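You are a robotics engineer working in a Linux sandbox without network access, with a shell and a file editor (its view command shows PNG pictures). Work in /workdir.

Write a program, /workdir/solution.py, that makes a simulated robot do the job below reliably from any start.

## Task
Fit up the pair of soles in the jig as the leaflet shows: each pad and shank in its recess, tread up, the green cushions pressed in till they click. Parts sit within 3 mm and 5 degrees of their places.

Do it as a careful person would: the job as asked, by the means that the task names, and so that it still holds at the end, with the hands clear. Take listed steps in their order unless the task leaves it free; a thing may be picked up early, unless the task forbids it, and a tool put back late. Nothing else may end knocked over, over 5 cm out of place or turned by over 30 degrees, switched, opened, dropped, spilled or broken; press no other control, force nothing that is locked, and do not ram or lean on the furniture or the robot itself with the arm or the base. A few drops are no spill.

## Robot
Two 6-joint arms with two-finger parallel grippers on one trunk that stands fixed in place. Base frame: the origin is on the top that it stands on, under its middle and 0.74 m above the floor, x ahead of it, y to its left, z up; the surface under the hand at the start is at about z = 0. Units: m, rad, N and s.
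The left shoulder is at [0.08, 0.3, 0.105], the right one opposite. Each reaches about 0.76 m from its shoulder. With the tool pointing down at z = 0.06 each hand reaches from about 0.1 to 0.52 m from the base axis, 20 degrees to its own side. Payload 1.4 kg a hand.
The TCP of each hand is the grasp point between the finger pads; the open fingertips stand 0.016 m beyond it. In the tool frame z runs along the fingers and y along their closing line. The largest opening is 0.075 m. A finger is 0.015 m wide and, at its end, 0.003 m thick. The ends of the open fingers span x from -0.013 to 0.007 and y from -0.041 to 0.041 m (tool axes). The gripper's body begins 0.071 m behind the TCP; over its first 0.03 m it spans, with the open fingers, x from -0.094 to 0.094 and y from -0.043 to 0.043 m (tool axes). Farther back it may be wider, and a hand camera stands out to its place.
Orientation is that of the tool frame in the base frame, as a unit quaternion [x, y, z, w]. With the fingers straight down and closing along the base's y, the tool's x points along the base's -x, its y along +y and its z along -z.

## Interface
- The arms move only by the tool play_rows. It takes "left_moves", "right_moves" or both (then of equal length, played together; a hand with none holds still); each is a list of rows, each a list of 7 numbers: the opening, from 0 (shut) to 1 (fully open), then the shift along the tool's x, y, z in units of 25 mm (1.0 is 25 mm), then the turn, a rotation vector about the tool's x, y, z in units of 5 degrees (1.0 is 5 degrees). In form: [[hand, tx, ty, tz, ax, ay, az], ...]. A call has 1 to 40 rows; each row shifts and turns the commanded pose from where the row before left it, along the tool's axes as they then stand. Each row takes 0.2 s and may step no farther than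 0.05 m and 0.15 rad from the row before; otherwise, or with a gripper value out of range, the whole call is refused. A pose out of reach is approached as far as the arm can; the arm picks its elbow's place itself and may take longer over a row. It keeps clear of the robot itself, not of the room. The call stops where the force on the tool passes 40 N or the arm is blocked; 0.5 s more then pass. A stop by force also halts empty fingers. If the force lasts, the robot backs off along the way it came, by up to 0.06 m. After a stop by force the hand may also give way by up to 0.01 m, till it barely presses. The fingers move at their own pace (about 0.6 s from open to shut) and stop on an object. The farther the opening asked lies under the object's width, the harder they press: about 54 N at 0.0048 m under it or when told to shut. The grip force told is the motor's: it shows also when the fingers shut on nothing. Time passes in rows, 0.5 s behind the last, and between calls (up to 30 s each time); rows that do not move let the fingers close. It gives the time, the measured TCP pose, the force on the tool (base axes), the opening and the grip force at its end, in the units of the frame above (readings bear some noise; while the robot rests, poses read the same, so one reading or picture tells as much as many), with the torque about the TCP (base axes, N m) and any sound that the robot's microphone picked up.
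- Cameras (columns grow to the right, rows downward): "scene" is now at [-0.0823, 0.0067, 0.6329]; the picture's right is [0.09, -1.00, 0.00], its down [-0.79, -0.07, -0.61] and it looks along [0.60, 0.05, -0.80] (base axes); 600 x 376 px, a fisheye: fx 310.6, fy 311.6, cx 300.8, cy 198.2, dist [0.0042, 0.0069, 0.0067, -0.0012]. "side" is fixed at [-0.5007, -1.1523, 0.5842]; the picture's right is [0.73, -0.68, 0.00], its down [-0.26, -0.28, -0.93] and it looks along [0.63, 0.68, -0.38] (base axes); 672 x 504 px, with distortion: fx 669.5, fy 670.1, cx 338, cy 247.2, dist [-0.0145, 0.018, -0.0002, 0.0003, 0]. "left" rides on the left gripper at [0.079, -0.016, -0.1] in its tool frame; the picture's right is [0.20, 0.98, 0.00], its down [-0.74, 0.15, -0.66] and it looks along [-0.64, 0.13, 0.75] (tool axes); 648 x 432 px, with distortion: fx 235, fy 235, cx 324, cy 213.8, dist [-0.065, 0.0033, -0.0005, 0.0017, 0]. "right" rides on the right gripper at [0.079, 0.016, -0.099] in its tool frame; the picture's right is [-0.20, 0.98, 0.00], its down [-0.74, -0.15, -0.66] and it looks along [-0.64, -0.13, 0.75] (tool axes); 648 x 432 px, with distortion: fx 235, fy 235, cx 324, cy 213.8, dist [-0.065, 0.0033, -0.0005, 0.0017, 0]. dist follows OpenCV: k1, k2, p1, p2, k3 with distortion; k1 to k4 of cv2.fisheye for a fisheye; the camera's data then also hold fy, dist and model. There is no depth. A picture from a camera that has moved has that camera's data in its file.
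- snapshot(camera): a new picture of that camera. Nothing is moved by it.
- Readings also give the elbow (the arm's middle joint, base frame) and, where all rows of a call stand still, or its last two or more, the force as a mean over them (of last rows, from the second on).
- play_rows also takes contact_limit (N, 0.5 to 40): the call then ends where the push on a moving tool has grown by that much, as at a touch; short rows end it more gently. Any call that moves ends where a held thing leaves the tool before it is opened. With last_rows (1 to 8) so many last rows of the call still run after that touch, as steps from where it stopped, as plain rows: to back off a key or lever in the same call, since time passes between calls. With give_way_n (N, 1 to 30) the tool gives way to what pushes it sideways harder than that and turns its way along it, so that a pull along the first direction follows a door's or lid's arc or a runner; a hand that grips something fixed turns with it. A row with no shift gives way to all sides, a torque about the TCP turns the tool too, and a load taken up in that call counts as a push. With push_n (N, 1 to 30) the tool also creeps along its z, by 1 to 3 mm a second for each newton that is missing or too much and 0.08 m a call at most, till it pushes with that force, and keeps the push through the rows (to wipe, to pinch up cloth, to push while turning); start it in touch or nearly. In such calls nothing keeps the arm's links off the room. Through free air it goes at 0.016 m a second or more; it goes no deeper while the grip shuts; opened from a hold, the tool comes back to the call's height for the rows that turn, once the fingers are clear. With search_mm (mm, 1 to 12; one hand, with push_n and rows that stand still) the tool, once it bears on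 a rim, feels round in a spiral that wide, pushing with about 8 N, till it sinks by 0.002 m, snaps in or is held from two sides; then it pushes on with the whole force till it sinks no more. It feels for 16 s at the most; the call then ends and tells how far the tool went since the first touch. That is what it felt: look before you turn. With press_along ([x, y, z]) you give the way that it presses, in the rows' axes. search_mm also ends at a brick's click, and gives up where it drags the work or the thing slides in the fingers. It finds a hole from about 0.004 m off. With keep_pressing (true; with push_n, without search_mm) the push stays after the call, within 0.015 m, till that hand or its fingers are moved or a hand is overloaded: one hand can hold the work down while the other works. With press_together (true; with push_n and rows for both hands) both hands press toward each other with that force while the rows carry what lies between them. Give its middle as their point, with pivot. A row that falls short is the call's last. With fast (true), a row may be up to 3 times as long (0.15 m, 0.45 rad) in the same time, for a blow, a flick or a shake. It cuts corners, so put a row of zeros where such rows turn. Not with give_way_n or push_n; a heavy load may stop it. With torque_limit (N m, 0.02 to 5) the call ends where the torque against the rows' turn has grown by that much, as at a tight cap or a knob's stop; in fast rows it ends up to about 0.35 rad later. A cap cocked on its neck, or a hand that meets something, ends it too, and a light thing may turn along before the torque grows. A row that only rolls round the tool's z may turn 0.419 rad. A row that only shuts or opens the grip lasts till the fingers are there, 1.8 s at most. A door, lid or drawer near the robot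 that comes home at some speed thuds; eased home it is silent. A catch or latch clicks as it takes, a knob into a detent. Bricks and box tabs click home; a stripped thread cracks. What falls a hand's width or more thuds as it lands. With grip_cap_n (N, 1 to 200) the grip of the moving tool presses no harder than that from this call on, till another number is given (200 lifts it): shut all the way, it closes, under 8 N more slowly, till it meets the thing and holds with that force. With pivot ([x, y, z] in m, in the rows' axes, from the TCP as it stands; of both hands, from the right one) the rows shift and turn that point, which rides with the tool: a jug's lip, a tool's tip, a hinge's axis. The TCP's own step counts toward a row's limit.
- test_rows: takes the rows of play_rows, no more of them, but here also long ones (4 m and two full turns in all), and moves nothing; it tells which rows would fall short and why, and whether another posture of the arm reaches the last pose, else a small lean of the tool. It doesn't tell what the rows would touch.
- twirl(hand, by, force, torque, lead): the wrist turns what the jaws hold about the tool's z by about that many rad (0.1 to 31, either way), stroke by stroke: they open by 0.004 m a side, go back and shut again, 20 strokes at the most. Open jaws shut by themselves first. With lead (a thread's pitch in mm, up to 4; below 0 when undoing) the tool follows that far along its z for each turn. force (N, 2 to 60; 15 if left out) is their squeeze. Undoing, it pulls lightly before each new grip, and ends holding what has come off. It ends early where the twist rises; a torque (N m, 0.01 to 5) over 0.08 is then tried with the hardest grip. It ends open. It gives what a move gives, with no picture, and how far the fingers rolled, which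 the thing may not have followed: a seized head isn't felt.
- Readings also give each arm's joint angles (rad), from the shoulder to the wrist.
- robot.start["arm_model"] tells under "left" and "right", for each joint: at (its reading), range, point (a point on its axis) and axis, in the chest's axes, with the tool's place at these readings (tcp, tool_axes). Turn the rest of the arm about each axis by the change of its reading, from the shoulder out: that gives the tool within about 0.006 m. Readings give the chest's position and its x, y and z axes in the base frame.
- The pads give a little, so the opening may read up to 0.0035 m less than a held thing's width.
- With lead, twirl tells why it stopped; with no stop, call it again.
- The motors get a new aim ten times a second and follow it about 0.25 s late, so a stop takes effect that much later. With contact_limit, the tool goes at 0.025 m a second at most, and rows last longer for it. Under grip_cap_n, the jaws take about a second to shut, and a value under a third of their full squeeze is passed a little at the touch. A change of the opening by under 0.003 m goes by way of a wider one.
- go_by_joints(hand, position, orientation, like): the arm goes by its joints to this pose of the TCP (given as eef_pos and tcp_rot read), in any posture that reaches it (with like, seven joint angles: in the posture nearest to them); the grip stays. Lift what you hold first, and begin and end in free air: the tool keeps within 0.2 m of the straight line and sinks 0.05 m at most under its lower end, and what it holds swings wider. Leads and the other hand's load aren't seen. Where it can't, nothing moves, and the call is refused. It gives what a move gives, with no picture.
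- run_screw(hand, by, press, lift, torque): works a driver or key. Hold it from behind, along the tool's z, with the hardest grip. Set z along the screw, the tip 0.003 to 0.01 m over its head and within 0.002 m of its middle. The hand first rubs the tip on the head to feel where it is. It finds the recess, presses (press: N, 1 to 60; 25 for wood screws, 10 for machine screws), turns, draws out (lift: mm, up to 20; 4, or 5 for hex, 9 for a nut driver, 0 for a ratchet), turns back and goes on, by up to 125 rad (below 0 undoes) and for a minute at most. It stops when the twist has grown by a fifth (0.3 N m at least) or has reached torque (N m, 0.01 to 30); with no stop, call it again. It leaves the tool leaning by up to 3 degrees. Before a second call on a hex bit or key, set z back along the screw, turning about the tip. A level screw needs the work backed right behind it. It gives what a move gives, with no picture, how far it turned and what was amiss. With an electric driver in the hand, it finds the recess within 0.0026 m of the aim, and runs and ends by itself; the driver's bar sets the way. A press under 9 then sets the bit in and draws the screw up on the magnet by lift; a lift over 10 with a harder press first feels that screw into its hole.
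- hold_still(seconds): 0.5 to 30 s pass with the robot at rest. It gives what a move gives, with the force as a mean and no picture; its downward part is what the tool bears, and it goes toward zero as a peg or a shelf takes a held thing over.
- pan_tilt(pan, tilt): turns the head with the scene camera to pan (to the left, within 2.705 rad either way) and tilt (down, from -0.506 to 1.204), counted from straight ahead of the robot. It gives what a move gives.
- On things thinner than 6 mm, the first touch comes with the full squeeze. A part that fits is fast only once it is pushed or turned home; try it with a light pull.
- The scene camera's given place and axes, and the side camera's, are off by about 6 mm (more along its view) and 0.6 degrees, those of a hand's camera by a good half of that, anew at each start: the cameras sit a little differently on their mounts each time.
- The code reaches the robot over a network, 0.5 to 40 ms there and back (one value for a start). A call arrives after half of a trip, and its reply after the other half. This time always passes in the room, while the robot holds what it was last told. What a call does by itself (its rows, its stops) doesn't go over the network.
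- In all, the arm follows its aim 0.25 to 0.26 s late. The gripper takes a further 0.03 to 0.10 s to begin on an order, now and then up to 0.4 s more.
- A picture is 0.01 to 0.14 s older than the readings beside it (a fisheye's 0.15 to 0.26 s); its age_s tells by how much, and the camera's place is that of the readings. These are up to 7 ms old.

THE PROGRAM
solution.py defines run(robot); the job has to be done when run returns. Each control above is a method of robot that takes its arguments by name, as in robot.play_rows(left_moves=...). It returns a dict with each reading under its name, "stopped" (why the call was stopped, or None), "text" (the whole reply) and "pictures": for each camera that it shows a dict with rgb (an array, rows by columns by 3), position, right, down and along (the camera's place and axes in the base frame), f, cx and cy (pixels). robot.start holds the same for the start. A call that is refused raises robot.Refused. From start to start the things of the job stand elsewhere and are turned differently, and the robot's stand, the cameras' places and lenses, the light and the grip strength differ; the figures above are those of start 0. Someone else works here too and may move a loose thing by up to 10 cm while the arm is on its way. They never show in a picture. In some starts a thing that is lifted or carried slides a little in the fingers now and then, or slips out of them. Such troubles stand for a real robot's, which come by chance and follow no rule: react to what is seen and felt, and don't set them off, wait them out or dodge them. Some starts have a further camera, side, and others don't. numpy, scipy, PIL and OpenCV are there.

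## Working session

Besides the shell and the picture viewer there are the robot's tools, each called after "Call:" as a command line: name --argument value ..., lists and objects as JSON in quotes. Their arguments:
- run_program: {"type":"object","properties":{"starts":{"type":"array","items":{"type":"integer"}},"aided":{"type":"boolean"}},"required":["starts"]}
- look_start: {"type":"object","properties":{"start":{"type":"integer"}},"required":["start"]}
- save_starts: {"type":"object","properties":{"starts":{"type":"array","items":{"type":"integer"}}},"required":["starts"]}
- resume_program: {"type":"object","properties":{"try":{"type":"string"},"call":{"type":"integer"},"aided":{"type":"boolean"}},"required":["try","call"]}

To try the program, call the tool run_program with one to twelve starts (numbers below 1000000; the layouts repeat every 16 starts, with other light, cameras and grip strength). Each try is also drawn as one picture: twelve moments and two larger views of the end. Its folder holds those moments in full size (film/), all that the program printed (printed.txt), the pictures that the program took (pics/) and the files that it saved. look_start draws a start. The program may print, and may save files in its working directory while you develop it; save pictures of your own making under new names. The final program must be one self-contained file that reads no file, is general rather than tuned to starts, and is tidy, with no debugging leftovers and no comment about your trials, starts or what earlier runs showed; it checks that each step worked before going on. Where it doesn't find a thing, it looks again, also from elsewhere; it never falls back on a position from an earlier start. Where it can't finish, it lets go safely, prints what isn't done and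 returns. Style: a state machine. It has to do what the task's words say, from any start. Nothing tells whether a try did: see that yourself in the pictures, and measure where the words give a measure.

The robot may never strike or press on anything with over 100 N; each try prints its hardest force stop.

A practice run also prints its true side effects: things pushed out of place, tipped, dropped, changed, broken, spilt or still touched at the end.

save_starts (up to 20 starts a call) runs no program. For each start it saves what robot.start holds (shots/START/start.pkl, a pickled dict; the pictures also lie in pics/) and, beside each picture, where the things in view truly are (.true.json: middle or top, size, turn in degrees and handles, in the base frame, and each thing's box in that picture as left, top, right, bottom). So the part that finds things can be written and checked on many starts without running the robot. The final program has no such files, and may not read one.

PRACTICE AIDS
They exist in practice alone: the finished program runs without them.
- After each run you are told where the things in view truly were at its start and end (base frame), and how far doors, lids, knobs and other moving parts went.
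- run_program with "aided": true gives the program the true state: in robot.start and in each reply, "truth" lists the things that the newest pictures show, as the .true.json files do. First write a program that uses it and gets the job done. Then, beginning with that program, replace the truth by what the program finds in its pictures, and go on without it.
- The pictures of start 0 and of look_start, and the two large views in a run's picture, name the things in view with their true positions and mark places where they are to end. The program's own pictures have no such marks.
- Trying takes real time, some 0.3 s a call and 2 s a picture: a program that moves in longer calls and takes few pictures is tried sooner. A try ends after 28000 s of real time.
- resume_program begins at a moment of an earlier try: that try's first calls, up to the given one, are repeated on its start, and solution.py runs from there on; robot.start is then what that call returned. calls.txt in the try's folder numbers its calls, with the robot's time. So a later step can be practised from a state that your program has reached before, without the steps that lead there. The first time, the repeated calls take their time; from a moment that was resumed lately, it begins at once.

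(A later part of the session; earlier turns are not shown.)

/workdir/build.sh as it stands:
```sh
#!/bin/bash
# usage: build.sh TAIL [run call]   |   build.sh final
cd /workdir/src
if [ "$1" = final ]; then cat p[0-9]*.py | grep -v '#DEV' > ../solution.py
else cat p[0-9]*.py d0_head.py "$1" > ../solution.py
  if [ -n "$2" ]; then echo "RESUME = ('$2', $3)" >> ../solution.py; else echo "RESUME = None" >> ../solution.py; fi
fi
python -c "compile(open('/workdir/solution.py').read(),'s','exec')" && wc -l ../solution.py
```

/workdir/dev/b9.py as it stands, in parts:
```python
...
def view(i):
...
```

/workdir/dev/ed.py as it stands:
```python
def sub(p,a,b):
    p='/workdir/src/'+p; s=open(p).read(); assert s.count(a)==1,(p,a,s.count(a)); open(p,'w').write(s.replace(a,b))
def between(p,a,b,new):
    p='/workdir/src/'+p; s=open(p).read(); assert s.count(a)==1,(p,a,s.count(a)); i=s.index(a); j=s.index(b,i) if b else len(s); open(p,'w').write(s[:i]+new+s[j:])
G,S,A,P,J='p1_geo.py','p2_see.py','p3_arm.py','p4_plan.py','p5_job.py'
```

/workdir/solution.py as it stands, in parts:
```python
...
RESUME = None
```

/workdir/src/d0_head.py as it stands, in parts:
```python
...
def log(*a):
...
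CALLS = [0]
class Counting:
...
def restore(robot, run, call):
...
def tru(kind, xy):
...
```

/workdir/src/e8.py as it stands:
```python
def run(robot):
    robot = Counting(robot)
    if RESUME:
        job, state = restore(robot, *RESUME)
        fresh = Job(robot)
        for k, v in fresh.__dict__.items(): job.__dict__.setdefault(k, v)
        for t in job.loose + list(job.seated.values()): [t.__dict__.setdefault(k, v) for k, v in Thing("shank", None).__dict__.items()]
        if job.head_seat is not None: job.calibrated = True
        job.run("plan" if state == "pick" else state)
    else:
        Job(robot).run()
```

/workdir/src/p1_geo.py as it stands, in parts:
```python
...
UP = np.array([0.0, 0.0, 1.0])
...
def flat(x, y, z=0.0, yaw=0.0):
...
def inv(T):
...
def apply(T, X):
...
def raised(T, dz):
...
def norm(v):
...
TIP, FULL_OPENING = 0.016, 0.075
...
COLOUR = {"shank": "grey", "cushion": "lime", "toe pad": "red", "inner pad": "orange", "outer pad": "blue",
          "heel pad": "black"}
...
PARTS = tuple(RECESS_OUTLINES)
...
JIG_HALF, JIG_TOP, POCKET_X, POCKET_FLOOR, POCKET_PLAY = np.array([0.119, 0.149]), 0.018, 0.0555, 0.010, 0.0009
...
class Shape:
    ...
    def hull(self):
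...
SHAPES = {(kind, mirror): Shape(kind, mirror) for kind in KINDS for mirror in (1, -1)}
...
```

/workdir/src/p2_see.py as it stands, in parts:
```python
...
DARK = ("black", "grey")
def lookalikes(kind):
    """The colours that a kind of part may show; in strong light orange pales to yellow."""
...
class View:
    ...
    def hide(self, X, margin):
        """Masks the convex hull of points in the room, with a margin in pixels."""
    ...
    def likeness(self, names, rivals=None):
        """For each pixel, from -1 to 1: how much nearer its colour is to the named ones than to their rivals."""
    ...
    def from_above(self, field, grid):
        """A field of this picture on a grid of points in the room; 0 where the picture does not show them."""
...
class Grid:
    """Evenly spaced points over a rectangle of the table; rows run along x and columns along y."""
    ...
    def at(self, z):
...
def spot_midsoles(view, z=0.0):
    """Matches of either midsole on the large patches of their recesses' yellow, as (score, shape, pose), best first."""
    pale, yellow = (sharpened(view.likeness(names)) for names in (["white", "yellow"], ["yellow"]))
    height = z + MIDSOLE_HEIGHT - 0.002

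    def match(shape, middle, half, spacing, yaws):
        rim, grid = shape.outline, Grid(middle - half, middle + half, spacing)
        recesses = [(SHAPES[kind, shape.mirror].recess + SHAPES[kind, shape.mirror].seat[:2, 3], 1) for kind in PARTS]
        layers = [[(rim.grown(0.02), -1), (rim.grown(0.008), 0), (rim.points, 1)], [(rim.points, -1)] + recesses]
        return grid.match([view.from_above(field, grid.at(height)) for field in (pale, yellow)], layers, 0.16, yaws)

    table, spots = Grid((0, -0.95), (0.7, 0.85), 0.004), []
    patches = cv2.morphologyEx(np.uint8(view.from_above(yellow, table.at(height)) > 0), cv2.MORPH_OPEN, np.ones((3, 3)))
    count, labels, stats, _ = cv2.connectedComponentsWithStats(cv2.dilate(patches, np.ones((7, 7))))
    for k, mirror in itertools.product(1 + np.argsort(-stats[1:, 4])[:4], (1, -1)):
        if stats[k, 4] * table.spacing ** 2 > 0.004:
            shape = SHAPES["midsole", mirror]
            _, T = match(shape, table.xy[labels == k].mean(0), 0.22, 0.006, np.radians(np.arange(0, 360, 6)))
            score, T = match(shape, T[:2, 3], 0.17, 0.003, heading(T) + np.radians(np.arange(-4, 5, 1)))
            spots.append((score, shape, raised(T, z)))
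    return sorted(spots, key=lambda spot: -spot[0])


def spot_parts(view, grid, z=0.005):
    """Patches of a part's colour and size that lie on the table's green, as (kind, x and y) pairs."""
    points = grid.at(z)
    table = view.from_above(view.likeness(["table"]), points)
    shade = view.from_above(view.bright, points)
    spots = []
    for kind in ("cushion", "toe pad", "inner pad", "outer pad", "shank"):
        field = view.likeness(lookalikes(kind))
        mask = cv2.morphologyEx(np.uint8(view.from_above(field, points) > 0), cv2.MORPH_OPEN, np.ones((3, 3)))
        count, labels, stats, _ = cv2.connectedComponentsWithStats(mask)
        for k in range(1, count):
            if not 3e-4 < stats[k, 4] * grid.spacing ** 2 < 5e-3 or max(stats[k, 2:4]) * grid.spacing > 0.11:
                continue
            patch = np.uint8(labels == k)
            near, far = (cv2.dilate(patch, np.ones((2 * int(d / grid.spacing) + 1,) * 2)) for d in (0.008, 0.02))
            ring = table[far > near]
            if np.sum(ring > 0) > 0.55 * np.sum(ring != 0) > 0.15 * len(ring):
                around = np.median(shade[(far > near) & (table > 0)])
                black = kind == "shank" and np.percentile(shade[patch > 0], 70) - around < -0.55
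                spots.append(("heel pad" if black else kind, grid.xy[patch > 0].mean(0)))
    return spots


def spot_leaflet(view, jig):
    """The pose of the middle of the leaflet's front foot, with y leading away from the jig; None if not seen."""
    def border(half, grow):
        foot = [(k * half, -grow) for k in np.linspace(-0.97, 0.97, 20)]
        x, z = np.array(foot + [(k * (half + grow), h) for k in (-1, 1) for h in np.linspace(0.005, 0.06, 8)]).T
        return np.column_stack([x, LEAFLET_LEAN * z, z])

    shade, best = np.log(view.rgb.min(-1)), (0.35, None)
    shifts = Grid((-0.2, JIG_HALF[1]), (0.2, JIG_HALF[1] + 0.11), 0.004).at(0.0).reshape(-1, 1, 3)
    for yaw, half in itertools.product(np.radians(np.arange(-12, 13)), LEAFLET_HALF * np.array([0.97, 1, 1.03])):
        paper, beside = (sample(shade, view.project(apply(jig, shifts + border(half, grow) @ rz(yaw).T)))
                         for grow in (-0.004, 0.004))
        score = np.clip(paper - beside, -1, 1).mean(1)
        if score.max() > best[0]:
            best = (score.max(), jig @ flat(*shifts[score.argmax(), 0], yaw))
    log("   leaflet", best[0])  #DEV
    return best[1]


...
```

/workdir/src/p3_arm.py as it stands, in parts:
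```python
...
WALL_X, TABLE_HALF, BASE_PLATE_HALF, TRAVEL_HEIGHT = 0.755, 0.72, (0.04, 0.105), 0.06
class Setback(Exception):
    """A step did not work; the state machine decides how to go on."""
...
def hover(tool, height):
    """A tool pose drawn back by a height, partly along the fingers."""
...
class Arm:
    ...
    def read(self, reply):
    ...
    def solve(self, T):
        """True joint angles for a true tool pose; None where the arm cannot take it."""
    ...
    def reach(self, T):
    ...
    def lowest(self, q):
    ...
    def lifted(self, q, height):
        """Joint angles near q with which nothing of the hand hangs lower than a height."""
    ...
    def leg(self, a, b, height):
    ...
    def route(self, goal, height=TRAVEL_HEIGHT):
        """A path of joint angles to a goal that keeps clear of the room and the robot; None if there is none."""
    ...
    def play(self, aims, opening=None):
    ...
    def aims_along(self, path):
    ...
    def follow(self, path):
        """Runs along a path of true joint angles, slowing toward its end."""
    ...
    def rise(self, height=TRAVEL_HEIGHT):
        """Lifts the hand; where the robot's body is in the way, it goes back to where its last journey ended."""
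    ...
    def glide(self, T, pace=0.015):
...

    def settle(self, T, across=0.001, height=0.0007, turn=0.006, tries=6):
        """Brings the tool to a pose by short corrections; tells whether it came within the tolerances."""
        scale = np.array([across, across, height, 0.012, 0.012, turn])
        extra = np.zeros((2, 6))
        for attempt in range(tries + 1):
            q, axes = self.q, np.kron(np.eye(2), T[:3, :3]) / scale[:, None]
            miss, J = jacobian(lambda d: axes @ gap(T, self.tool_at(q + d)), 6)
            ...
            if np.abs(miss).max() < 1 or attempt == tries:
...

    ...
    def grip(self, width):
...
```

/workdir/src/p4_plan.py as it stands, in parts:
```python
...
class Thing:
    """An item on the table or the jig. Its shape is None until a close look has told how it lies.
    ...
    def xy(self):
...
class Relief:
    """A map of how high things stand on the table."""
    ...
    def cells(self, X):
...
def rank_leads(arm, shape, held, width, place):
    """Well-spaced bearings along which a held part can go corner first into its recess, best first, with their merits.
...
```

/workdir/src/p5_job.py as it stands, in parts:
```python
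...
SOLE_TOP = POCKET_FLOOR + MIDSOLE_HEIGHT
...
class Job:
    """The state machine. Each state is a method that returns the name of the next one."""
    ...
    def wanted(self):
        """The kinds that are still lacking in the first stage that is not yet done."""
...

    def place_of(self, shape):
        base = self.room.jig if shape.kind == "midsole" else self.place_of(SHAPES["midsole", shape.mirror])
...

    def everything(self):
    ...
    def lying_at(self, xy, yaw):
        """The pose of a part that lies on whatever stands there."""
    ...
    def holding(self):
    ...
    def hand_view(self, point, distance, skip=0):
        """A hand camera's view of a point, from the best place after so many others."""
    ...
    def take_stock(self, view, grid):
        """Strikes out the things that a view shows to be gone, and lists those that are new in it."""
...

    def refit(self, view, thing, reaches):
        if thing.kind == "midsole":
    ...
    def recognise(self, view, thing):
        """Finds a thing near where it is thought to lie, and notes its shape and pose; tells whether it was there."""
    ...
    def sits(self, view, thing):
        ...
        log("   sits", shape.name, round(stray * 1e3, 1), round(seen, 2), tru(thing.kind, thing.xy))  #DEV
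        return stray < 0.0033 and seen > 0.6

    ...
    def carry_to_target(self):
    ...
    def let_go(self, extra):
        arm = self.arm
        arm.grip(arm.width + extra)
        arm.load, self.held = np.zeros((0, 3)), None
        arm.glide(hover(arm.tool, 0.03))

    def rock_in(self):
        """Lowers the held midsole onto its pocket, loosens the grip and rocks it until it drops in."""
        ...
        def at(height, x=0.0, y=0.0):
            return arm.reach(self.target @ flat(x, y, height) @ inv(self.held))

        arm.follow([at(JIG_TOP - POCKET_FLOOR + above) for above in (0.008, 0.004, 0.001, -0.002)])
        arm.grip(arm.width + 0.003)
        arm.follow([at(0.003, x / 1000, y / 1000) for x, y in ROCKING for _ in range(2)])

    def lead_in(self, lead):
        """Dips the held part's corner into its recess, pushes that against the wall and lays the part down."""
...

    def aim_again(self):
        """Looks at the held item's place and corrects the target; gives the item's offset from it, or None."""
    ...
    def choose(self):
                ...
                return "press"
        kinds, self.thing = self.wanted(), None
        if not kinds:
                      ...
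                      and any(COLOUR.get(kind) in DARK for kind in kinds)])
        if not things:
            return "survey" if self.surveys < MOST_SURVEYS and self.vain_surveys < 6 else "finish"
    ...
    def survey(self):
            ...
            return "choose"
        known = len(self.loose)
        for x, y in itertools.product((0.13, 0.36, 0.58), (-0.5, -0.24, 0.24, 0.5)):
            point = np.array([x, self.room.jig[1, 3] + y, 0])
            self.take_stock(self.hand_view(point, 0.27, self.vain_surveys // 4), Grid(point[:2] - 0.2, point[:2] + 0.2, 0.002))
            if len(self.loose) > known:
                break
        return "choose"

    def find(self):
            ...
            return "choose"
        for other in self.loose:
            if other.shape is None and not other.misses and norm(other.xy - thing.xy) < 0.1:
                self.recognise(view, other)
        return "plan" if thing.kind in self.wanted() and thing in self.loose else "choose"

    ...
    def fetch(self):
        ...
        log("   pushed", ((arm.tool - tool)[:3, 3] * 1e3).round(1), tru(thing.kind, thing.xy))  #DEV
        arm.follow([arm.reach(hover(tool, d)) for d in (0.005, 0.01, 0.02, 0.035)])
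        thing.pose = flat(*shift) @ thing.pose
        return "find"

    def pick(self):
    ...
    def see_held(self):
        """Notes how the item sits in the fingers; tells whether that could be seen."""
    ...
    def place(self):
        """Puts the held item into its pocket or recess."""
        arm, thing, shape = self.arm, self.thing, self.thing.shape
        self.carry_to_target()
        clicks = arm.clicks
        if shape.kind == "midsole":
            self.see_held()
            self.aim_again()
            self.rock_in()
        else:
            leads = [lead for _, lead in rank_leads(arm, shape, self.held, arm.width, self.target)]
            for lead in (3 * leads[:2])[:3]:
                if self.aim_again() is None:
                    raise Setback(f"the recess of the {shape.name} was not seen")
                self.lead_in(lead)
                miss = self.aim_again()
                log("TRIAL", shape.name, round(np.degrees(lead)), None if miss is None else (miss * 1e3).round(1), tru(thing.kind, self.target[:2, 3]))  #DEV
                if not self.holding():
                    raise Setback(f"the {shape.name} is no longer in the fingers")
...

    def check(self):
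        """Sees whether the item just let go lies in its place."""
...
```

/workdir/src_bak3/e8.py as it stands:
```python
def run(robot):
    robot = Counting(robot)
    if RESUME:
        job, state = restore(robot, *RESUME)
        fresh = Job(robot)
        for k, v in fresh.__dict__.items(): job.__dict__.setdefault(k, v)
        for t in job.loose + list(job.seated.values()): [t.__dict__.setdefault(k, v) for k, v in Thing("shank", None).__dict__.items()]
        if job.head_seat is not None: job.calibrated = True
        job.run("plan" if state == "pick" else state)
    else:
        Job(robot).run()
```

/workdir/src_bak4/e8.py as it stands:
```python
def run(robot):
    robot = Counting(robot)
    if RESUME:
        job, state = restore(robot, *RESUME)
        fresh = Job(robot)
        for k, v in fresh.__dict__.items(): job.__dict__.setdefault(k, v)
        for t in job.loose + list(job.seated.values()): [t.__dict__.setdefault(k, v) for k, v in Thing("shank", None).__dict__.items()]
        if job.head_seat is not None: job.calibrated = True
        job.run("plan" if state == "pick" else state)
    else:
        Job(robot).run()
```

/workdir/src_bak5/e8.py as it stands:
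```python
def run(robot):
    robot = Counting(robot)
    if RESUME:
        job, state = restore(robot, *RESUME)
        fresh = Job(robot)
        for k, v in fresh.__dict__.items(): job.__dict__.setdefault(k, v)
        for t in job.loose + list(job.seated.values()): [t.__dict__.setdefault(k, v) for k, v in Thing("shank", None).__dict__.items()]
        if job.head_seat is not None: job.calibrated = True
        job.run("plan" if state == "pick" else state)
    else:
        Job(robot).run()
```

```bash
cd /workdir/dev; cat > /tmp/ed4.py <<'E'
from ed import *
sub(A,'''    def settle(self, T''','''    def withdraw(self, height):
        """Draws the tool back by a height: partly along the fingers where the joints allow that, else upward."""
        T = hover(self.tool, height)
        if self.solve(T) is None:
            return self.follow(self.leg(self.q, self.lifted(self.q, self.lowest(self.q) + height), 0.0))
        return self.glide(T)

    def settle(self, T''')
sub(J,'''        arm.grip(arm.width + extra)
        arm.load, self.held = np.zeros((0, 3)), None
        arm.glide(hover(arm.tool, 0.03))
''','''        arm.grip(arm.width + extra)
        arm.load, self.held = np.zeros((0, 3)), None
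        arm.withdraw(0.03)
''')
sub(J,"        arm.glide(hover(arm.tool, 0.03))\n","        arm.withdraw(0.03)\n")
sub(J,'''        arm.follow([arm.reach(hover(tool, d)) for d in (0.005, 0.01, 0.02, 0.035)])
        thing.pose = flat(*shift) @ thing.pose
''','''        thing.pose = flat(*shift) @ thing.pose
        arm.withdraw(0.035)
''')
sub(J,'''        arm, thing, shape = self.arm, self.thing, self.thing.shape
        self.carry_to_target()
        clicks = arm.clicks
        if shape.kind == "midsole":
            self.see_held()
            self.aim_again()
            self.rock_in()
        else:
''','''@@PLACE@@
''')
between(J,'''@@PLACE@@''','''    def check(self)''','''        arm, thing, shape = self.arm, self.thing, self.thing.shape
        self.carry_to_target()
        clicks = arm.clicks
        try:
            self.rock_in() if shape.kind == "midsole" else self.fit_in()
        except Setback:
            if arm.clicks == clicks:
                raise
        thing.clicked, thing.presses = shape.kind == "cushion" and arm.clicks > clicks, 0
        self.loose.remove(thing)
        thing.pose, self.seated[shape.kind, shape.mirror] = self.place_of(shape), thing
        self.vain_surveys, self.inspected = 0, False
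        self.let_go(0.008)
        return "check"

''')
sub(J,'''            return arm.reach(self.target @ flat(x, y, height) @ inv(self.held))

''','''            return arm.reach(self.target @ flat(x, y, height) @ inv(self.held))

        self.see_held()
        self.aim_again()
''')
sub(J,'''    def aim_again(self):''','''    def fit_in(self):
        """Leads the held part into its recess, and tries again from another side where it does not sink in."""
        arm, shape, clicks = self.arm, self.thing.shape, self.arm.clicks
        leads = [lead for _, lead in rank_leads(arm, shape, self.held, arm.width, self.target)]
        for lead in (3 * leads[:2])[:3]:
            if self.aim_again() is None:
                raise Setback(f"the recess of the {shape.name} was not seen")
            self.lead_in(lead)
            miss = self.aim_again()
            log("TRIAL", shape.name, round(np.degrees(lead)), None if miss is None else (miss * 1e3).round(1), tru(shape.kind, self.target[:2, 3]))  #DEV
            if not self.holding():
                raise Setback(f"the {shape.name} is no longer in the fingers")
            sunk = miss is not None and miss[2] < 0.0021 and norm(miss[:2]) < (0.0045 if miss[2] < 0.001 else 0.0025)
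            if sunk or arm.clicks > clicks:
                return
            arm.glide(raised(self.target, 0.018) @ inv(self.held), 0.005)
        raise Setback(f"the {shape.name} did not go into its recess")

    def aim_again(self):''')
sub(J,'''        for other in self.loose:
            if other.shape is None and not other.misses and norm(other.xy - thing.xy) < 0.1:
                self.recognise(view, other)
''','''        for other in [t for t in self.loose if t.shape is None and norm(t.xy - thing.xy) < 0.1]:
            if not other.misses:
                self.recognise(view, other)
            if norm(other.xy - thing.xy) < (0.032 if other.shape is None else 0.015):
                self.loose.remove(other)
''')
sub(J,'''    def refit(self, view''','''    def search_jig(self, view):
        """Lists the lacking parts that a view shows lying on the jig, by their colours."""
        for thing in self.everything():
            if thing.kind != "midsole" and not thing.missing:
                view.hide(apply(thing.pose, SHAPES[thing.kind, 1].hull() if thing.shape is None else thing.shape.hull()), 4)
        grid = Grid(self.room.jig[:2, 3] - 0.16, self.room.jig[:2, 3] + 0.16, 0.002)
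        relief = Relief(self.room, self.arms, [thing for thing in self.seated.values() if thing.kind == "midsole"])
        ground = cv2.erode(relief.heights, np.ones((5, 5)))[relief.cells(grid.xy)]
        for kind in set(self.wanted()) & set(PARTS):
            dark = COLOUR[kind] in DARK
            coloured = view.from_above(view.likeness(DARK if dark else [COLOUR[kind]]), grid.at(SOLE_TOP + 0.005)) > 0
            for patch in patches(coloured & (ground > (JIG_TOP + 0.005 if dark else 0.0)), grid):
                log("   on the jig", kind, grid.xy[patch > 0].mean(0))  #DEV
                self.loose.append(Thing(kind, self.lying_at(grid.xy[patch > 0].mean(0), 0.0)))

    def refit(self, view''')
sub(J,'''        known = len(self.loose)
        for x, y in itertools.product((0.13, 0.36, 0.58), (-0.5, -0.24, 0.24, 0.5)):
            point = np.array([x, self.room.jig[1, 3] + y, 0])
            self.take_stock(self.hand_view(point, 0.27, self.vain_surveys // 4), Grid(point[:2] - 0.2, point[:2] + 0.2, 0.002))
            if len(self.loose) > known:
                break
        return "choose"
''','''        middle, skip = self.room.jig[:3, 3], self.vain_surveys // 2 - 1
        self.search_jig(self.hand_view(middle + SOLE_TOP * UP, 0.27, skip))
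        for x, y in itertools.product((0.13, 0.36, 0.58), (-0.5, -0.24, 0.24, 0.5)):
            if self.candidates():
                break
            point = np.array([x, middle[1] + y, 0])
            self.take_stock(self.hand_view(point, 0.27, skip), Grid(point[:2] - 0.2, point[:2] + 0.2, 0.002))
        return "choose"
''')
between(J,'''        kinds, self.thing = self.wanted(), None''','''        if not things:''','''        self.thing, things = None, self.candidates()
        if not self.wanted():
            return "finish" if self.inspected else "inspect"
''')
sub(J,'''    def place_of(self, shape):''','''    def candidates(self):
        """The loose things of a wanted kind or else, since black and grey look alike from afar, those that may be."""
        kinds, at_hand = self.wanted(), [thing for thing in self.loose if not thing.missing]
        dark = any(COLOUR.get(kind) in DARK for kind in kinds)
        return ([thing for thing in at_hand if thing.kind in kinds]
                or [thing for thing in at_hand if dark and thing.shape is None and COLOUR[thing.kind] in DARK])

    def place_of(self, shape):''')
between(S,'''def spot_parts(view''','''def spot_leaflet''','''def patches(mask, grid):
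    """The patches of a mask on a grid that have about the size of a part."""
    count, labels, stats, _ = cv2.connectedComponentsWithStats(cv2.morphologyEx(np.uint8(mask), cv2.MORPH_OPEN, np.ones((3, 3))))
    return [np.uint8(labels == k) for k in range(1, count)
            if 3e-4 < stats[k, 4] * grid.spacing ** 2 < 5e-3 and max(stats[k, 2:4]) * grid.spacing <= 0.11]


def spot_parts(view, grid, z=0.005):
    """Patches of a part's colour and size that lie on the table's green, as (kind, x and y) pairs."""
    points = grid.at(z)
    table = view.from_above(view.likeness(["table"]), points)
    shade = view.from_above(view.bright, points)
    spots = []
    for kind in ("cushion", "toe pad", "inner pad", "outer pad", "shank"):
        for patch in patches(view.from_above(view.likeness(lookalikes(kind)), points) > 0, grid):
            near, far = (cv2.dilate(patch, np.ones((2 * int(d / grid.spacing) + 1,) * 2)) for d in (0.008, 0.02))
            ring = table[far > near]
            if np.sum(ring > 0) > 0.55 * np.sum(ring != 0) > 0.15 * len(ring):
                around = np.median(shade[(far > near) & (table > 0)])
                black = kind == "shank" and np.percentile(shade[patch > 0], 70) - around < -0.55
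                spots.append(("heel pad" if black else kind, grid.xy[patch > 0].mean(0)))
    return spots


''')
s=open('/workdir/src/'+S).read()
s=s.replace("    patches = cv2.morphologyEx(np.uint8(view.from_above(yellow","    mask = cv2.morphologyEx(np.uint8(view.from_above(yellow").replace("cv2.dilate(patches, np.ones((7, 7)))","cv2.dilate(mask, np.ones((7, 7)))")
open('/workdir/src/'+S,'w').write(s)
sub(J,"return stray < 0.0033 and seen > 0.6","return stray < 0.003 and seen > 0.6")
E
PYTHONPATH=. python /tmp/ed4.py; cd ..; ./build.sh e8.py; grep -n "CK" runs/028_start63/log.txt | grep -E "place|set_down" | cut -c1-80
```

```text
2168 ../solution.py
144:[ 209.0] CK 115 place left midsole
177:[ 267.2] CK 152 place right midsole
200:[ 305.5] CK 179 set_down right shank
214:[ 332.2] CK 202 place right shank
237:[ 382.9] CK 233 set_down left shank
251:[ 412.9] CK 256 place left shank
275:[ 464.3] CK 288 place right cushion
297:[ 510.6] CK 318 place left cushion
320:[ 553.8] CK 344 set_down left toe pad
334:[ 577.2] CK 367 place left toe pad
383:[ 685.1] CK 421 set_down left inner pad
398:[ 714.2] CK 445 place left inner pad
421:[ 750.8] CK 472 set_down left heel pad
435:[ 779.1] CK 495 place left heel pad
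458:[ 820.1] CK 522 place right outer pad
481:[ 871.6] CK 553 set_down right inner pad
495:[ 898.7] CK 576 place right inner pad
518:[ 946.3] CK 603 set_down left outer pad
532:[ 985.3] CK 630 place left outer pad
555:[1031.0] CK 661 place right toe pad
590:[1119.4] CK 701 set_down right heel pad
605:[1154.5] CK 729 place right heel pad
```

```bash
cd /workdir/dev; python - <<'E'
from ed import *
sub(J,'''        arm.grip(arm.width + extra)
        arm.load, self.held = np.zeros((0, 3)), None
        arm.withdraw(0.03)
''','''        arm.load, self.held, arm.opening = np.zeros((0, 3)), None, min(1.0, (arm.width + extra) / FULL_OPENING)
        arm.play([arm.aim])
        arm.withdraw(0.03)
''')
E
cat > ../src/e12.py <<'E'
_carry = Job.carry_to_target
DROPPED = set()
def carry(self):
    arm = self.arm; key = id(self.thing)
    if key not in DROPPED and self.target[2, 3] > 0.005 and self.thing.kind != "midsole":
        DROPPED.add(key); rnd = np.random.default_rng(CALLS[0])
        q = arm.lifted(arm.reach(raised(self.target, 0.02) @ inv(self.held)), TRAVEL_HEIGHT); arm.rise(); path = arm.route(q)
        k = max(1, int(len(path) * rnd.uniform(0.5, 0.95)))
        arm.play(arm.aims_along(path[:k])); w = arm.width
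        arm.play(arm.aims_along(path[k:k + 2] or path[-1:]), (w + 0.006) / FULL_OPENING); arm.grip(0.0)
        log("DROP", self.thing.shape.name, (arm.tool @ self.held)[:3, 3])
        raise Setback("dropped")
    return _carry(self)
Job.carry_to_target = carry
def run(robot):
    robot = Counting(robot)
    if RESUME:
        job, state = restore(robot, *RESUME)
        job.run("plan" if state == "pick" else state)
    else:
        Job(robot).run()
E
cd ..; ./build.sh e12.py
```

```text
2178 ../solution.py
```

Call:
run_program --starts '[67,69,75,77]' --aided true

```text
start 67: the program ran to its end; ended at 945 s after 674 calls; force stops 0; side effects: none; picture: runs/029_start67/film.png
truly, at the start (base frame, m): right midsole middle [0.275, 0.311, 0.012], turned -93.0 degrees; heel pad middle [0.429, -0.356, 0.006], turned -14.0 degrees; shank middle [0.219, 0.65, 0.005], turned 151.0 degrees; right outer pad middle [0.263, -0.175, 0.006], turned -132.0 degrees; right inner pad middle [0.495, 0.406, 0.006], turned 57.0 degrees; right toe pad middle [0.379, 0.6, 0.006], turned -113.0 degrees; left midsole middle [0.235, -0.047, 0.012], turned -86.0 degrees; heel pad middle [0.258, 0.529, 0.006], turned 132.0 degrees; shank middle [0.413, -0.05, 0.005], turned -61.0 degrees; left outer pad middle [0.681, 0.458, 0.006], turned 83.0 degrees; left inner pad middle [0.395, -0.255, 0.006], turned 134.0 degrees; left toe pad middle [0.526, -0.224, 0.006], turned 142.0 degrees; heel cushion middle [0.308, 0.442, 0.005], turned -169.0 degrees; heel cushion middle [0.522, -0.094, 0.005], turned 29.0 degrees
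truly, at the end (base frame, m): right midsole middle [0.369, 0.186, 0.022], turned -89.0 degrees; heel pad middle [0.429, -0.356, 0.006], turned -14.0 degrees; shank middle [0.357, 0.192, 0.035], turned -91.0 degrees; right outer pad middle [0.263, -0.175, 0.006], turned -132.0 degrees; right inner pad middle [0.495, 0.406, 0.006], turned 57.0 degrees; right toe pad middle [0.379, 0.6, 0.006], turned -113.0 degrees; left midsole middle [0.37, 0.076, 0.022], turned -90.0 degrees; heel pad middle [0.258, 0.529, 0.006], turned 132.0 degrees; shank middle [0.358, 0.07, 0.035], turned -90.0 degrees; left outer pad middle [0.681, 0.458, 0.006], turned 83.0 degrees; left inner pad middle [0.395, -0.255, 0.006], turned 134.0 degrees; left toe pad middle [0.526, -0.224, 0.006], turned 142.0 degrees; heel cushion middle [0.308, 0.188, 0.035], turned -161.0 degrees; heel cushion middle [0.391, 0.019, 0.033], turned -11.0 degrees; heel clamp plate middle [0.185, -0.78, 0.015], turned -90.0 degrees; plate rest middle [0.255, -0.78, 0.006], turned -90.0 degrees
pick: the fingers missed the shank
pick: the fingers missed the shank
place: dropped
place: dropped
place: dropped
place: dropped
place: dropped
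not done: left cushion not in place, left toe pad not in place, right toe pad not in place, left inner pad not in place, right inner pad not in place, left outer pad not in place, right outer pad not in place, left heel pad not in place, right heel pad not in place, right cushion not clicked in

start 69: the program ran to its end; ended at 2762 s after 2011 calls; force stops 0; side effects: none; picture: runs/029_start69/film.png
truly, at the start (base frame, m): right midsole middle [0.37, 0.124, 0.012], turned -88.0 degrees; heel pad middle [0.25, -0.371, 0.006], turned -45.0 degrees; shank middle [0.286, 0.268, 0.005], turned 80.0 degrees; right outer pad middle [0.404, -0.423, 0.006], turned -93.0 degrees; right inner pad middle [0.367, 0.243, 0.006], turned 9.0 degrees; right toe pad middle [0.172, 0.248, 0.006], turned -113.0 degrees; left midsole middle [0.37, -0.264, 0.012], turned -92.0 degrees; heel pad middle [0.481, 0.432, 0.006], turned 84.0 degrees; shank middle [0.202, -0.452, 0.005], turned 75.0 degrees; left outer pad middle [0.442, 0.272, 0.006], turned 62.0 degrees; left inner pad middle [0.526, -0.422, 0.006], turned 44.0 degrees; left toe pad middle [0.429, -0.519, 0.006], turned -23.0 degrees; heel cushion middle [0.294, 0.395, 0.005], turned 78.0 degrees; heel cushion middle [0.361, -0.353, 0.005], turned -47.0 degrees; leaflet middle [0.66, -0.107, 0.133], turned -91.0 degrees
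truly, at the end (base frame, m): right midsole middle [0.369, -0.015, 0.022], turned -90.0 degrees; heel pad middle [0.263, -0.129, 0.036], turned 92.0 degrees; shank middle [0.356, -0.008, 0.035], turned -90.0 degrees; right outer pad middle [0.497, -0.217, 0.022], turned -87.0 degrees; right inner pad middle [0.426, -0.039, 0.036], turned -90.0 degrees; right toe pad middle [0.472, -0.018, 0.036], turned -91.0 degrees; left midsole middle [0.369, -0.126, 0.022], turned -90.0 degrees; heel pad middle [0.263, -0.012, 0.036], turned -92.0 degrees; shank middle [0.357, -0.132, 0.035], turned 89.0 degrees; left outer pad middle [0.379, -0.049, 0.038], turned -18.0 degrees; left inner pad middle [0.434, -0.193, 0.02], turned -163.0 degrees; left toe pad middle [0.472, -0.209, 0.019], turned -142.0 degrees; heel cushion middle [0.309, -0.012, 0.035], turned 72.0 degrees; heel cushion middle [0.31, -0.129, 0.035], turned 18.0 degrees; heel clamp plate middle [0.185, -0.98, 0.015], turned -90.0 degrees
place: dropped
place: dropped
place: dropped
place: dropped
place: dropped
place: dropped
place: dropped
place: dropped
place: dropped
place: dropped
place: dropped
place: dropped
place: dropped
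fetch: neither arm can get at the left outer pad
fetch: neither arm can get at the left outer pad
fetch: neither arm can get at the left outer pad
fetch: neither arm can get at the left outer pad
not done: left toe pad not in place, left inner pad not in place, left outer pad not in place, right outer pad not in place, left cushion not clicked in

start 75: the program ran to its end; ended at 902 s after 576 calls; force stops 0; side effects: none; picture: runs/029_start75/film.png
truly, at the start (base frame, m): right midsole middle [0.375, 0.256, 0.012], turned -86.0 degrees; heel pad middle [0.428, -0.417, 0.006], turned 175.0 degrees; shank middle [0.351, 0.375, 0.005], turned -97.0 degrees; right outer pad middle [0.338, -0.36, 0.006], turned -83.0 degrees; right inner pad middle [0.194, 0.267, 0.006], turned -69.0 degrees; right toe pad middle [0.488, 0.445, 0.006], turned -157.0 degrees; left midsole middle [0.352, -0.163, 0.012], turned -91.0 degrees; heel pad middle [0.361, 0.466, 0.006], turned -98.0 degrees; shank middle [0.086, -0.163, 0.005], turned 0.0 degrees; left outer pad middle [0.598, 0.269, 0.006], turned 126.0 degrees; left inner pad middle [0.307, -0.281, 0.006], turned -21.0 degrees; left toe pad middle [0.329, -0.454, 0.006], turned 139.0 degrees; heel cushion middle [0.26, 0.402, 0.005], turned -22.0 degrees; heel cushion middle [0.611, -0.283, 0.005], turned 161.0 degrees; leaflet middle [0.639, -0.007, 0.133], turned -88.0 degrees
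truly, at the end (base frame, m): right midsole middle [0.37, 0.086, 0.022], turned -90.0 degrees; heel pad middle [0.428, -0.417, 0.006], turned 175.0 degrees; shank middle [0.357, 0.093, 0.035], turned -90.0 degrees; right outer pad middle [0.338, -0.36, 0.006], turned -83.0 degrees; right inner pad middle [0.194, 0.267, 0.006], turned -69.0 degrees; right toe pad middle [0.488, 0.445, 0.006], turned -157.0 degrees; left midsole middle [0.371, -0.026, 0.022], turned -90.0 degrees; heel pad middle [0.361, 0.466, 0.006], turned -98.0 degrees; shank middle [0.358, -0.032, 0.035], turned -90.0 degrees; left outer pad middle [0.598, 0.269, 0.006], turned 126.0 degrees; left inner pad middle [0.307, -0.281, 0.006], turned -21.0 degrees; left toe pad middle [0.329, -0.454, 0.006], turned 139.0 degrees; heel cushion middle [0.31, 0.089, 0.035], turned -23.0 degrees; heel cushion middle [0.354, -0.069, 0.033], turned -171.0 degrees; heel clamp plate middle [0.185, -0.88, 0.015], turned -90.0 degrees; plate rest middle [0.255, -0.88, 0.006], turned -90.0 degrees
place: dropped
pick: the left arm would come too near to the robot
place: dropped
pick: the fingers missed the cushion
place: dropped
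place: dropped
fetch: neither arm can get at the left cushion
not done: left cushion not in place, left toe pad not in place, right toe pad not in place, left inner pad not in place, right inner pad not in place, left outer pad not in place, right outer pad not in place, left heel pad not in place, right heel pad not in place

start 77: the program ran to its end; ended at 1123 s after 729 calls; force stops 1, the hardest at 40 N; side effects: none; picture: runs/029_start77/film.png
truly, at the start (base frame, m): right midsole middle [0.37, 0.124, 0.012], turned -88.0 degrees; heel pad middle [0.36, -0.524, 0.006], turned -17.0 degrees; shank middle [0.621, 0.238, 0.005], turned -61.0 degrees; right outer pad middle [0.206, -0.478, 0.006], turned -112.0 degrees; right inner pad middle [0.116, 0.194, 0.006], turned -105.0 degrees; right toe pad middle [0.367, 0.453, 0.006], turned 114.0 degrees; left midsole middle [0.343, -0.285, 0.012], turned -102.0 degrees; heel pad middle [0.301, 0.303, 0.006], turned 66.0 degrees; shank middle [0.261, -0.404, 0.005], turned -168.0 degrees; left outer pad middle [0.463, 0.225, 0.006], turned -44.0 degrees; left inner pad middle [0.621, -0.412, 0.006], turned 98.0 degrees; left toe pad middle [0.364, -0.427, 0.006], turned -10.0 degrees; heel cushion middle [0.485, 0.316, 0.005], turned 23.0 degrees; heel cushion middle [0.459, -0.467, 0.005], turned -174.0 degrees; leaflet middle [0.645, -0.039, 0.133], turned -91.0 degrees
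truly, at the end (base frame, m): right midsole middle [0.371, -0.015, 0.022], turned -90.0 degrees; heel pad middle [0.36, -0.524, 0.006], turned -17.0 degrees; shank middle [0.358, -0.008, 0.035], turned 90.0 degrees; right outer pad middle [0.206, -0.478, 0.006], turned -112.0 degrees; right inner pad middle [0.116, 0.194, 0.006], turned -105.0 degrees; right toe pad middle [0.367, 0.453, 0.006], turned 114.0 degrees; left midsole middle [0.37, -0.127, 0.022], turned -90.0 degrees; heel pad middle [0.301, 0.303, 0.006], turned 66.0 degrees; shank middle [0.358, -0.133, 0.035], turned -91.0 degrees; left outer pad middle [0.463, 0.225, 0.006], turned -44.0 degrees; left inner pad middle [0.621, -0.412, 0.006], turned 98.0 degrees; left toe pad middle [0.364, -0.427, 0.006], turned -10.0 degrees; heel cushion middle [0.311, -0.012, 0.035], turned 20.0 degrees; heel cushion middle [0.334, -0.146, 0.043], turned 174.0 degrees; heel clamp plate middle [0.185, -0.98, 0.015], turned -90.0 degrees
pick: the fingers missed the shank
place: dropped
pick: the fingers missed the shank
pick: the fingers missed the shank
place: dropped
pick: the fingers missed the shank
pick: the fingers missed the shank
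pick: the left arm fell short: stopped in row 1 (left hand): the force on the tool passed its limit at 40 N (the readings are from after the stop); the commanded pose is now the measured one
place: dropped
pick: the fingers missed the cushion
pick: the fingers missed the cushion
place: dropped
fetch: neither arm can get at the left cushion
fetch: neither arm can get at the left cushion
fetch: neither arm can get at the left cushion
fetch: neither arm can get at the left cushion
fetch: neither arm can get at the left cushion
fetch: neither arm can get at the left cushion
fetch: neither arm can get at the left cushion
fetch: neither arm can get at the left cushion
fetch: neither arm can get at the left cushion
fetch: neither arm can get at the left cushion
fetch: neither arm can get at the left cushion
fetch: neither arm can get at the left cushion
fetch: neither arm can get at the left cushion
fetch: neither arm can get at the left cushion
fetch: neither arm can get at the left cushion
fetch: neither arm can get at the left cushion
fetch: neither arm can get at the left cushion
fetch: neither arm can get at the left cushion
not done: left cushion not in place, left toe pad not in place, right toe pad not in place, left inner pad not in place, right inner pad not in place, left outer pad not in place, right outer pad not in place, left heel pad not in place, right heel pad not in place
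```

```bash
cd /workdir; ls; ls runs 2>/dev/null | tail -20; wc -l src/*.py; cat build.sh
```

```text
build.sh
dev
pics
runs
shots
solution.py
src
src_bak1
src_bak2
src_bak3
src_bak4
src_bak5
start0
v
024_start37
024_start39
024_start40
024_start41
024_start42
025_start0
026_start0
027_start0
028_start48
028_start49
028_start50
028_start54
028_start56
028_start57
028_start58
028_start63
029_start67
029_start69
029_start75
029_start77
    55 src/d0_head.py
    30 src/e1.py
    31 src/e10.py
    34 src/e11.py
    21 src/e12.py
    61 src/e2.py
    23 src/e3.py
    24 src/e4.py
    15 src/e5.py
    19 src/e6.py
    81 src/e7.py
    11 src/e8.py
    38 src/e9.py
   344 src/p1_geo.py
   329 src/p2_see.py
   532 src/p3_arm.py
   258 src/p4_plan.py
   638 src/p5_job.py
  2544 total
#!/bin/bash
# usage: build.sh TAIL [run call]   |   build.sh final
cd /workdir/src
if [ "$1" = final ]; then cat p[0-9]*.py | grep -v '#DEV' > ../solution.py
else cat p[0-9]*.py d0_head.py "$1" > ../solution.py
  if [ -n "$2" ]; then echo "RESUME = ('$2', $3)" >> ../solution.py; else echo "RESUME = None" >> ../solution.py; fi
fi
python -c "compile(open('/workdir/solution.py').read(),'s','exec')" && wc -l ../solution.py
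```

```bash
cd /workdir; cat dev/summ.py; cat dev/ld.py; cat dev/ed.py; cat src/d0_head.py; cat src/e8.py src/e12.py 2>/dev/null || (ls dev; ls src)
```

```text
import sys,glob,re,collections
import numpy as np
for d in sorted(sum([glob.glob('/workdir/runs/%s*'%a) for a in sys.argv[1:]],[])):
    try: L=open(d+'/log.txt').read().split('\n')
    except FileNotFoundError: continue
    st=collections.Counter(l[9:].split()[2] for l in L if l[9:].startswith('CK'))
    tr=[l for l in L if 'TRIAL' in l]; names=collections.Counter(' '.join(re.search(r'TRIAL ([a-z ]+) ',l)[1].split()) for l in tr)
    sits=[(float(m[2]),m[1]) for l in L for m in [re.search(r'sits ([a-z ]+) ([\d.]+) ([\d.]+)',l)] if m and float(m[3])>0.6]
    held=[(float(m[1]),m[2]) for l in L for m in [re.search(r'held ([\d.]+) [\d.]+ \d+ (\[.*?\])',l)] if m]
    big=[h for h in held if np.abs(np.array(h[1][1:-1].split(),float)[:2]).max()>3.5 or h[0]<0.5]
    print(d.split('/')[-1],L[-2][:30],{k:st[k] for k in ('survey','find','fetch','pick','set_down','place','press','recover')},'retries',{k:v for k,v in names.items() if v>1},'stray',[s for s in sits if s[0]>2.8],'held',big,'noise',set(re.findall(r'heard: ([a-z ,]+)',' '.join(L))))
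import glob,pickle,sys,time
from util import *
for _f in sorted(glob.glob('/workdir/src/p[0-9]*.py')): exec(compile(open(_f).read(),_f,'exec'),globals())
from lay import truth
def draw(view,X,col=(255,0,255),im=None,k=1):
    im=np.array(view.lens['rgb']) if im is None else im
    for u,v in view.project(X): cv2.circle(im,(int((u+.5)*k*16-8),int((v+.5)*k*16-8)),10,col,-1,shift=4)
    return im
def tpose(t): return flat(t['centre'][0],t['centre'][1],t['foot_top_z'][0],np.radians(t['yaw']))
exec(open('/workdir/src/d0_head.py').read()); keep=lambda *a:None
def kept(run):
    out=[]
    with open(f'/workdir/runs/{run}/kept.pkl','rb') as f:
        while True:
            try: out.append(pickle.load(f))
            except EOFError: return out
def kview(d,margin=4):
    v=View(dict(d['lens'],rgb=cv2.imdecode(d['png'],1)),d['place'])
    if 'tool' in d: v.hide_hand(d['tool'],d['width'],margin)
    return v
log=lambda *a:print(*a)

def moves(run):
    out=[]
    with open(glob.glob(f'/workdir/runs/{run}*/moves.pkl')[0],'rb') as f:
        while True:
            try: out.append(pickle.load(f))
            except EOFError: return out
def ck(run,call):
    import glob
    return restore(None,glob.glob(f'/workdir/runs/{run}*')[0].split('/')[-1],call)
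def sub(p,a,b):
    p='/workdir/src/'+p; s=open(p).read(); assert s.count(a)==1,(p,a,s.count(a)); open(p,'w').write(s.replace(a,b))
def between(p,a,b,new):
    p='/workdir/src/'+p; s=open(p).read(); assert s.count(a)==1,(p,a,s.count(a)); i=s.index(a); j=s.index(b,i) if b else len(s); open(p,'w').write(s[:i]+new+s[j:])
G,S,A,P,J='p1_geo.py','p2_see.py','p3_arm.py','p4_plan.py','p5_job.py'
import pickle, time as _time
KEPT = []; STEPS = []; TAG = [""]; CLOCK = [0.0]; TRUTH = {}
np.set_printoptions(precision=4, suppress=True, linewidth=200)
def log(*a):
    with open("log.txt", "a") as f: print("[%6.1f]" % CLOCK[0], *a, file=f)
def keep(arm, view):
    d = dict(tag=TAG[0], lens={k: v for k, v in view.lens.items() if k != "rgb"}, png=cv2.imencode(".png", np.asarray(view.lens["rgb"]))[1], place=view.place, clock=CLOCK[0])
    if arm is not None: d.update(hand=arm.hand, u=arm.u, side=arm.side, aim=arm.aim, model=arm.model, width=arm.width, tool=arm.tool)
    d["truth"] = TRUTH.get("last")
    with open("kept.pkl", "ab") as f: pickle.dump(d, f)
    KEPT.append(1); log("   pic", len(KEPT) - 1, TAG[0])
def note(arm, reply):
    CLOCK[0] = reply["clock"]
    extra = [l for l in reply["text"].split("\n") if l.strip() and not l.startswith(("clock", "left_", "right_", "chest", "head")) and "joints allow" not in l]
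    if reply["stopped"] or extra: log("!!", reply["stopped"], extra)
import io, os
CALLS = [0]
class Counting:
    def __init__(self, robot): self._r = robot; self.start = robot.start; self.Refused = robot.Refused
    def __getattr__(self, name):
        f = getattr(self._r, name)
        def g(**kw):
            CALLS[0] += 1
            r = f(**kw)
            if "clock" in r: CLOCK[0] = r["clock"]
            if "truth" in r: TRUTH["last"] = r["truth"]
            return r
        return g
def _cls(name): return globals()[name]
class _P(pickle.Pickler):
    def persistent_id(self, o):
        if isinstance(o, Counting): return ("robot",)
        if isinstance(o, Shape): return ("shape", o.kind, o.mirror)
        if isinstance(o, type) and globals().get(o.__name__) is o: return ("class", o.__name__)
        if isinstance(o, dict) and "pictures" in o: return ("reply", {k: v for k, v in o.items() if k != "pictures"})
    def reducer_override(self, o):
        if not isinstance(o, type) and globals().get(type(o).__name__) is type(o): return (object.__new__, (type(o),), o.__dict__)
        return NotImplemented
class _U(pickle.Unpickler):
    def persistent_load(self, p):
        return self.robot if p[0] == "robot" else SHAPES[p[1], p[2]] if p[0] == "shape" else p[1] if p[0] == "reply" else globals()[p[1]]
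def checkpoint(job, state):
    os.makedirs("ck", exist_ok=True)
    with open("ck/%d.pkl" % CALLS[0], "wb") as f: _P(f, 4).dump((job, state))
    TAG[0] = state; log("CK", CALLS[0], state, job.thing and (job.thing.shape.name if job.thing.shape else job.thing.kind))
def restore(robot, run, call):
    with open("/workdir/runs/%s/ck/%d.pkl" % (run, call), "rb") as f:
        u = _U(f); u.robot = robot; CALLS[0] = call
        return u.load()
def record(x):
    with open("moves.pkl", "ab") as f: pickle.dump(x, f)
def tru(kind, xy):
    T = [t for t in TRUTH.get("last", []) if kind.split()[-1] in t["name"]]
    if not T: return None
    t = min(T, key=lambda t: norm(np.array(t["centre"][:2]) - xy)); return t["centre"], t["yaw"], t["tilt"], t["foot_top_z"]
def run(robot):
    robot = Counting(robot)
    if RESUME:
        job, state = restore(robot, *RESUME)
        fresh = Job(robot)
        for k, v in fresh.__dict__.items(): job.__dict__.setdefault(k, v)
        for t in job.loose + list(job.seated.values()): [t.__dict__.setdefault(k, v) for k, v in Thing("shank", None).__dict__.items()]
        if job.head_seat is not None: job.calibrated = True
        job.run("plan" if state == "pick" else state)
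    else:
        Job(robot).run()
_carry = Job.carry_to_target
DROPPED = set()
def carry(self):
    arm = self.arm; key = id(self.thing)
    if key not in DROPPED and self.target[2, 3] > 0.005 and self.thing.kind != "midsole":
        DROPPED.add(key); rnd = np.random.default_rng(CALLS[0])
        q = arm.lifted(arm.reach(raised(self.target, 0.02) @ inv(self.held)), TRAVEL_HEIGHT); arm.rise(); path = arm.route(q)
        k = max(1, int(len(path) * rnd.uniform(0.5, 0.95)))
        arm.play(arm.aims_along(path[:k])); w = arm.width
        arm.play(arm.aims_along(path[k:k + 2] or path[-1:]), (w + 0.006) / FULL_OPENING); arm.grip(0.0)
        log("DROP", self.thing.shape.name, (arm.tool @ self.held)[:3, 3])
        raise Setback("dropped")
    return _carry(self)
Job.carry_to_target = carry
def run(robot):
    robot = Counting(robot)
    if RESUME:
        job, state = restore(robot, *RESUME)
        job.run("plan" if state == "pick" else state)
    else:
        Job(robot).run()
```

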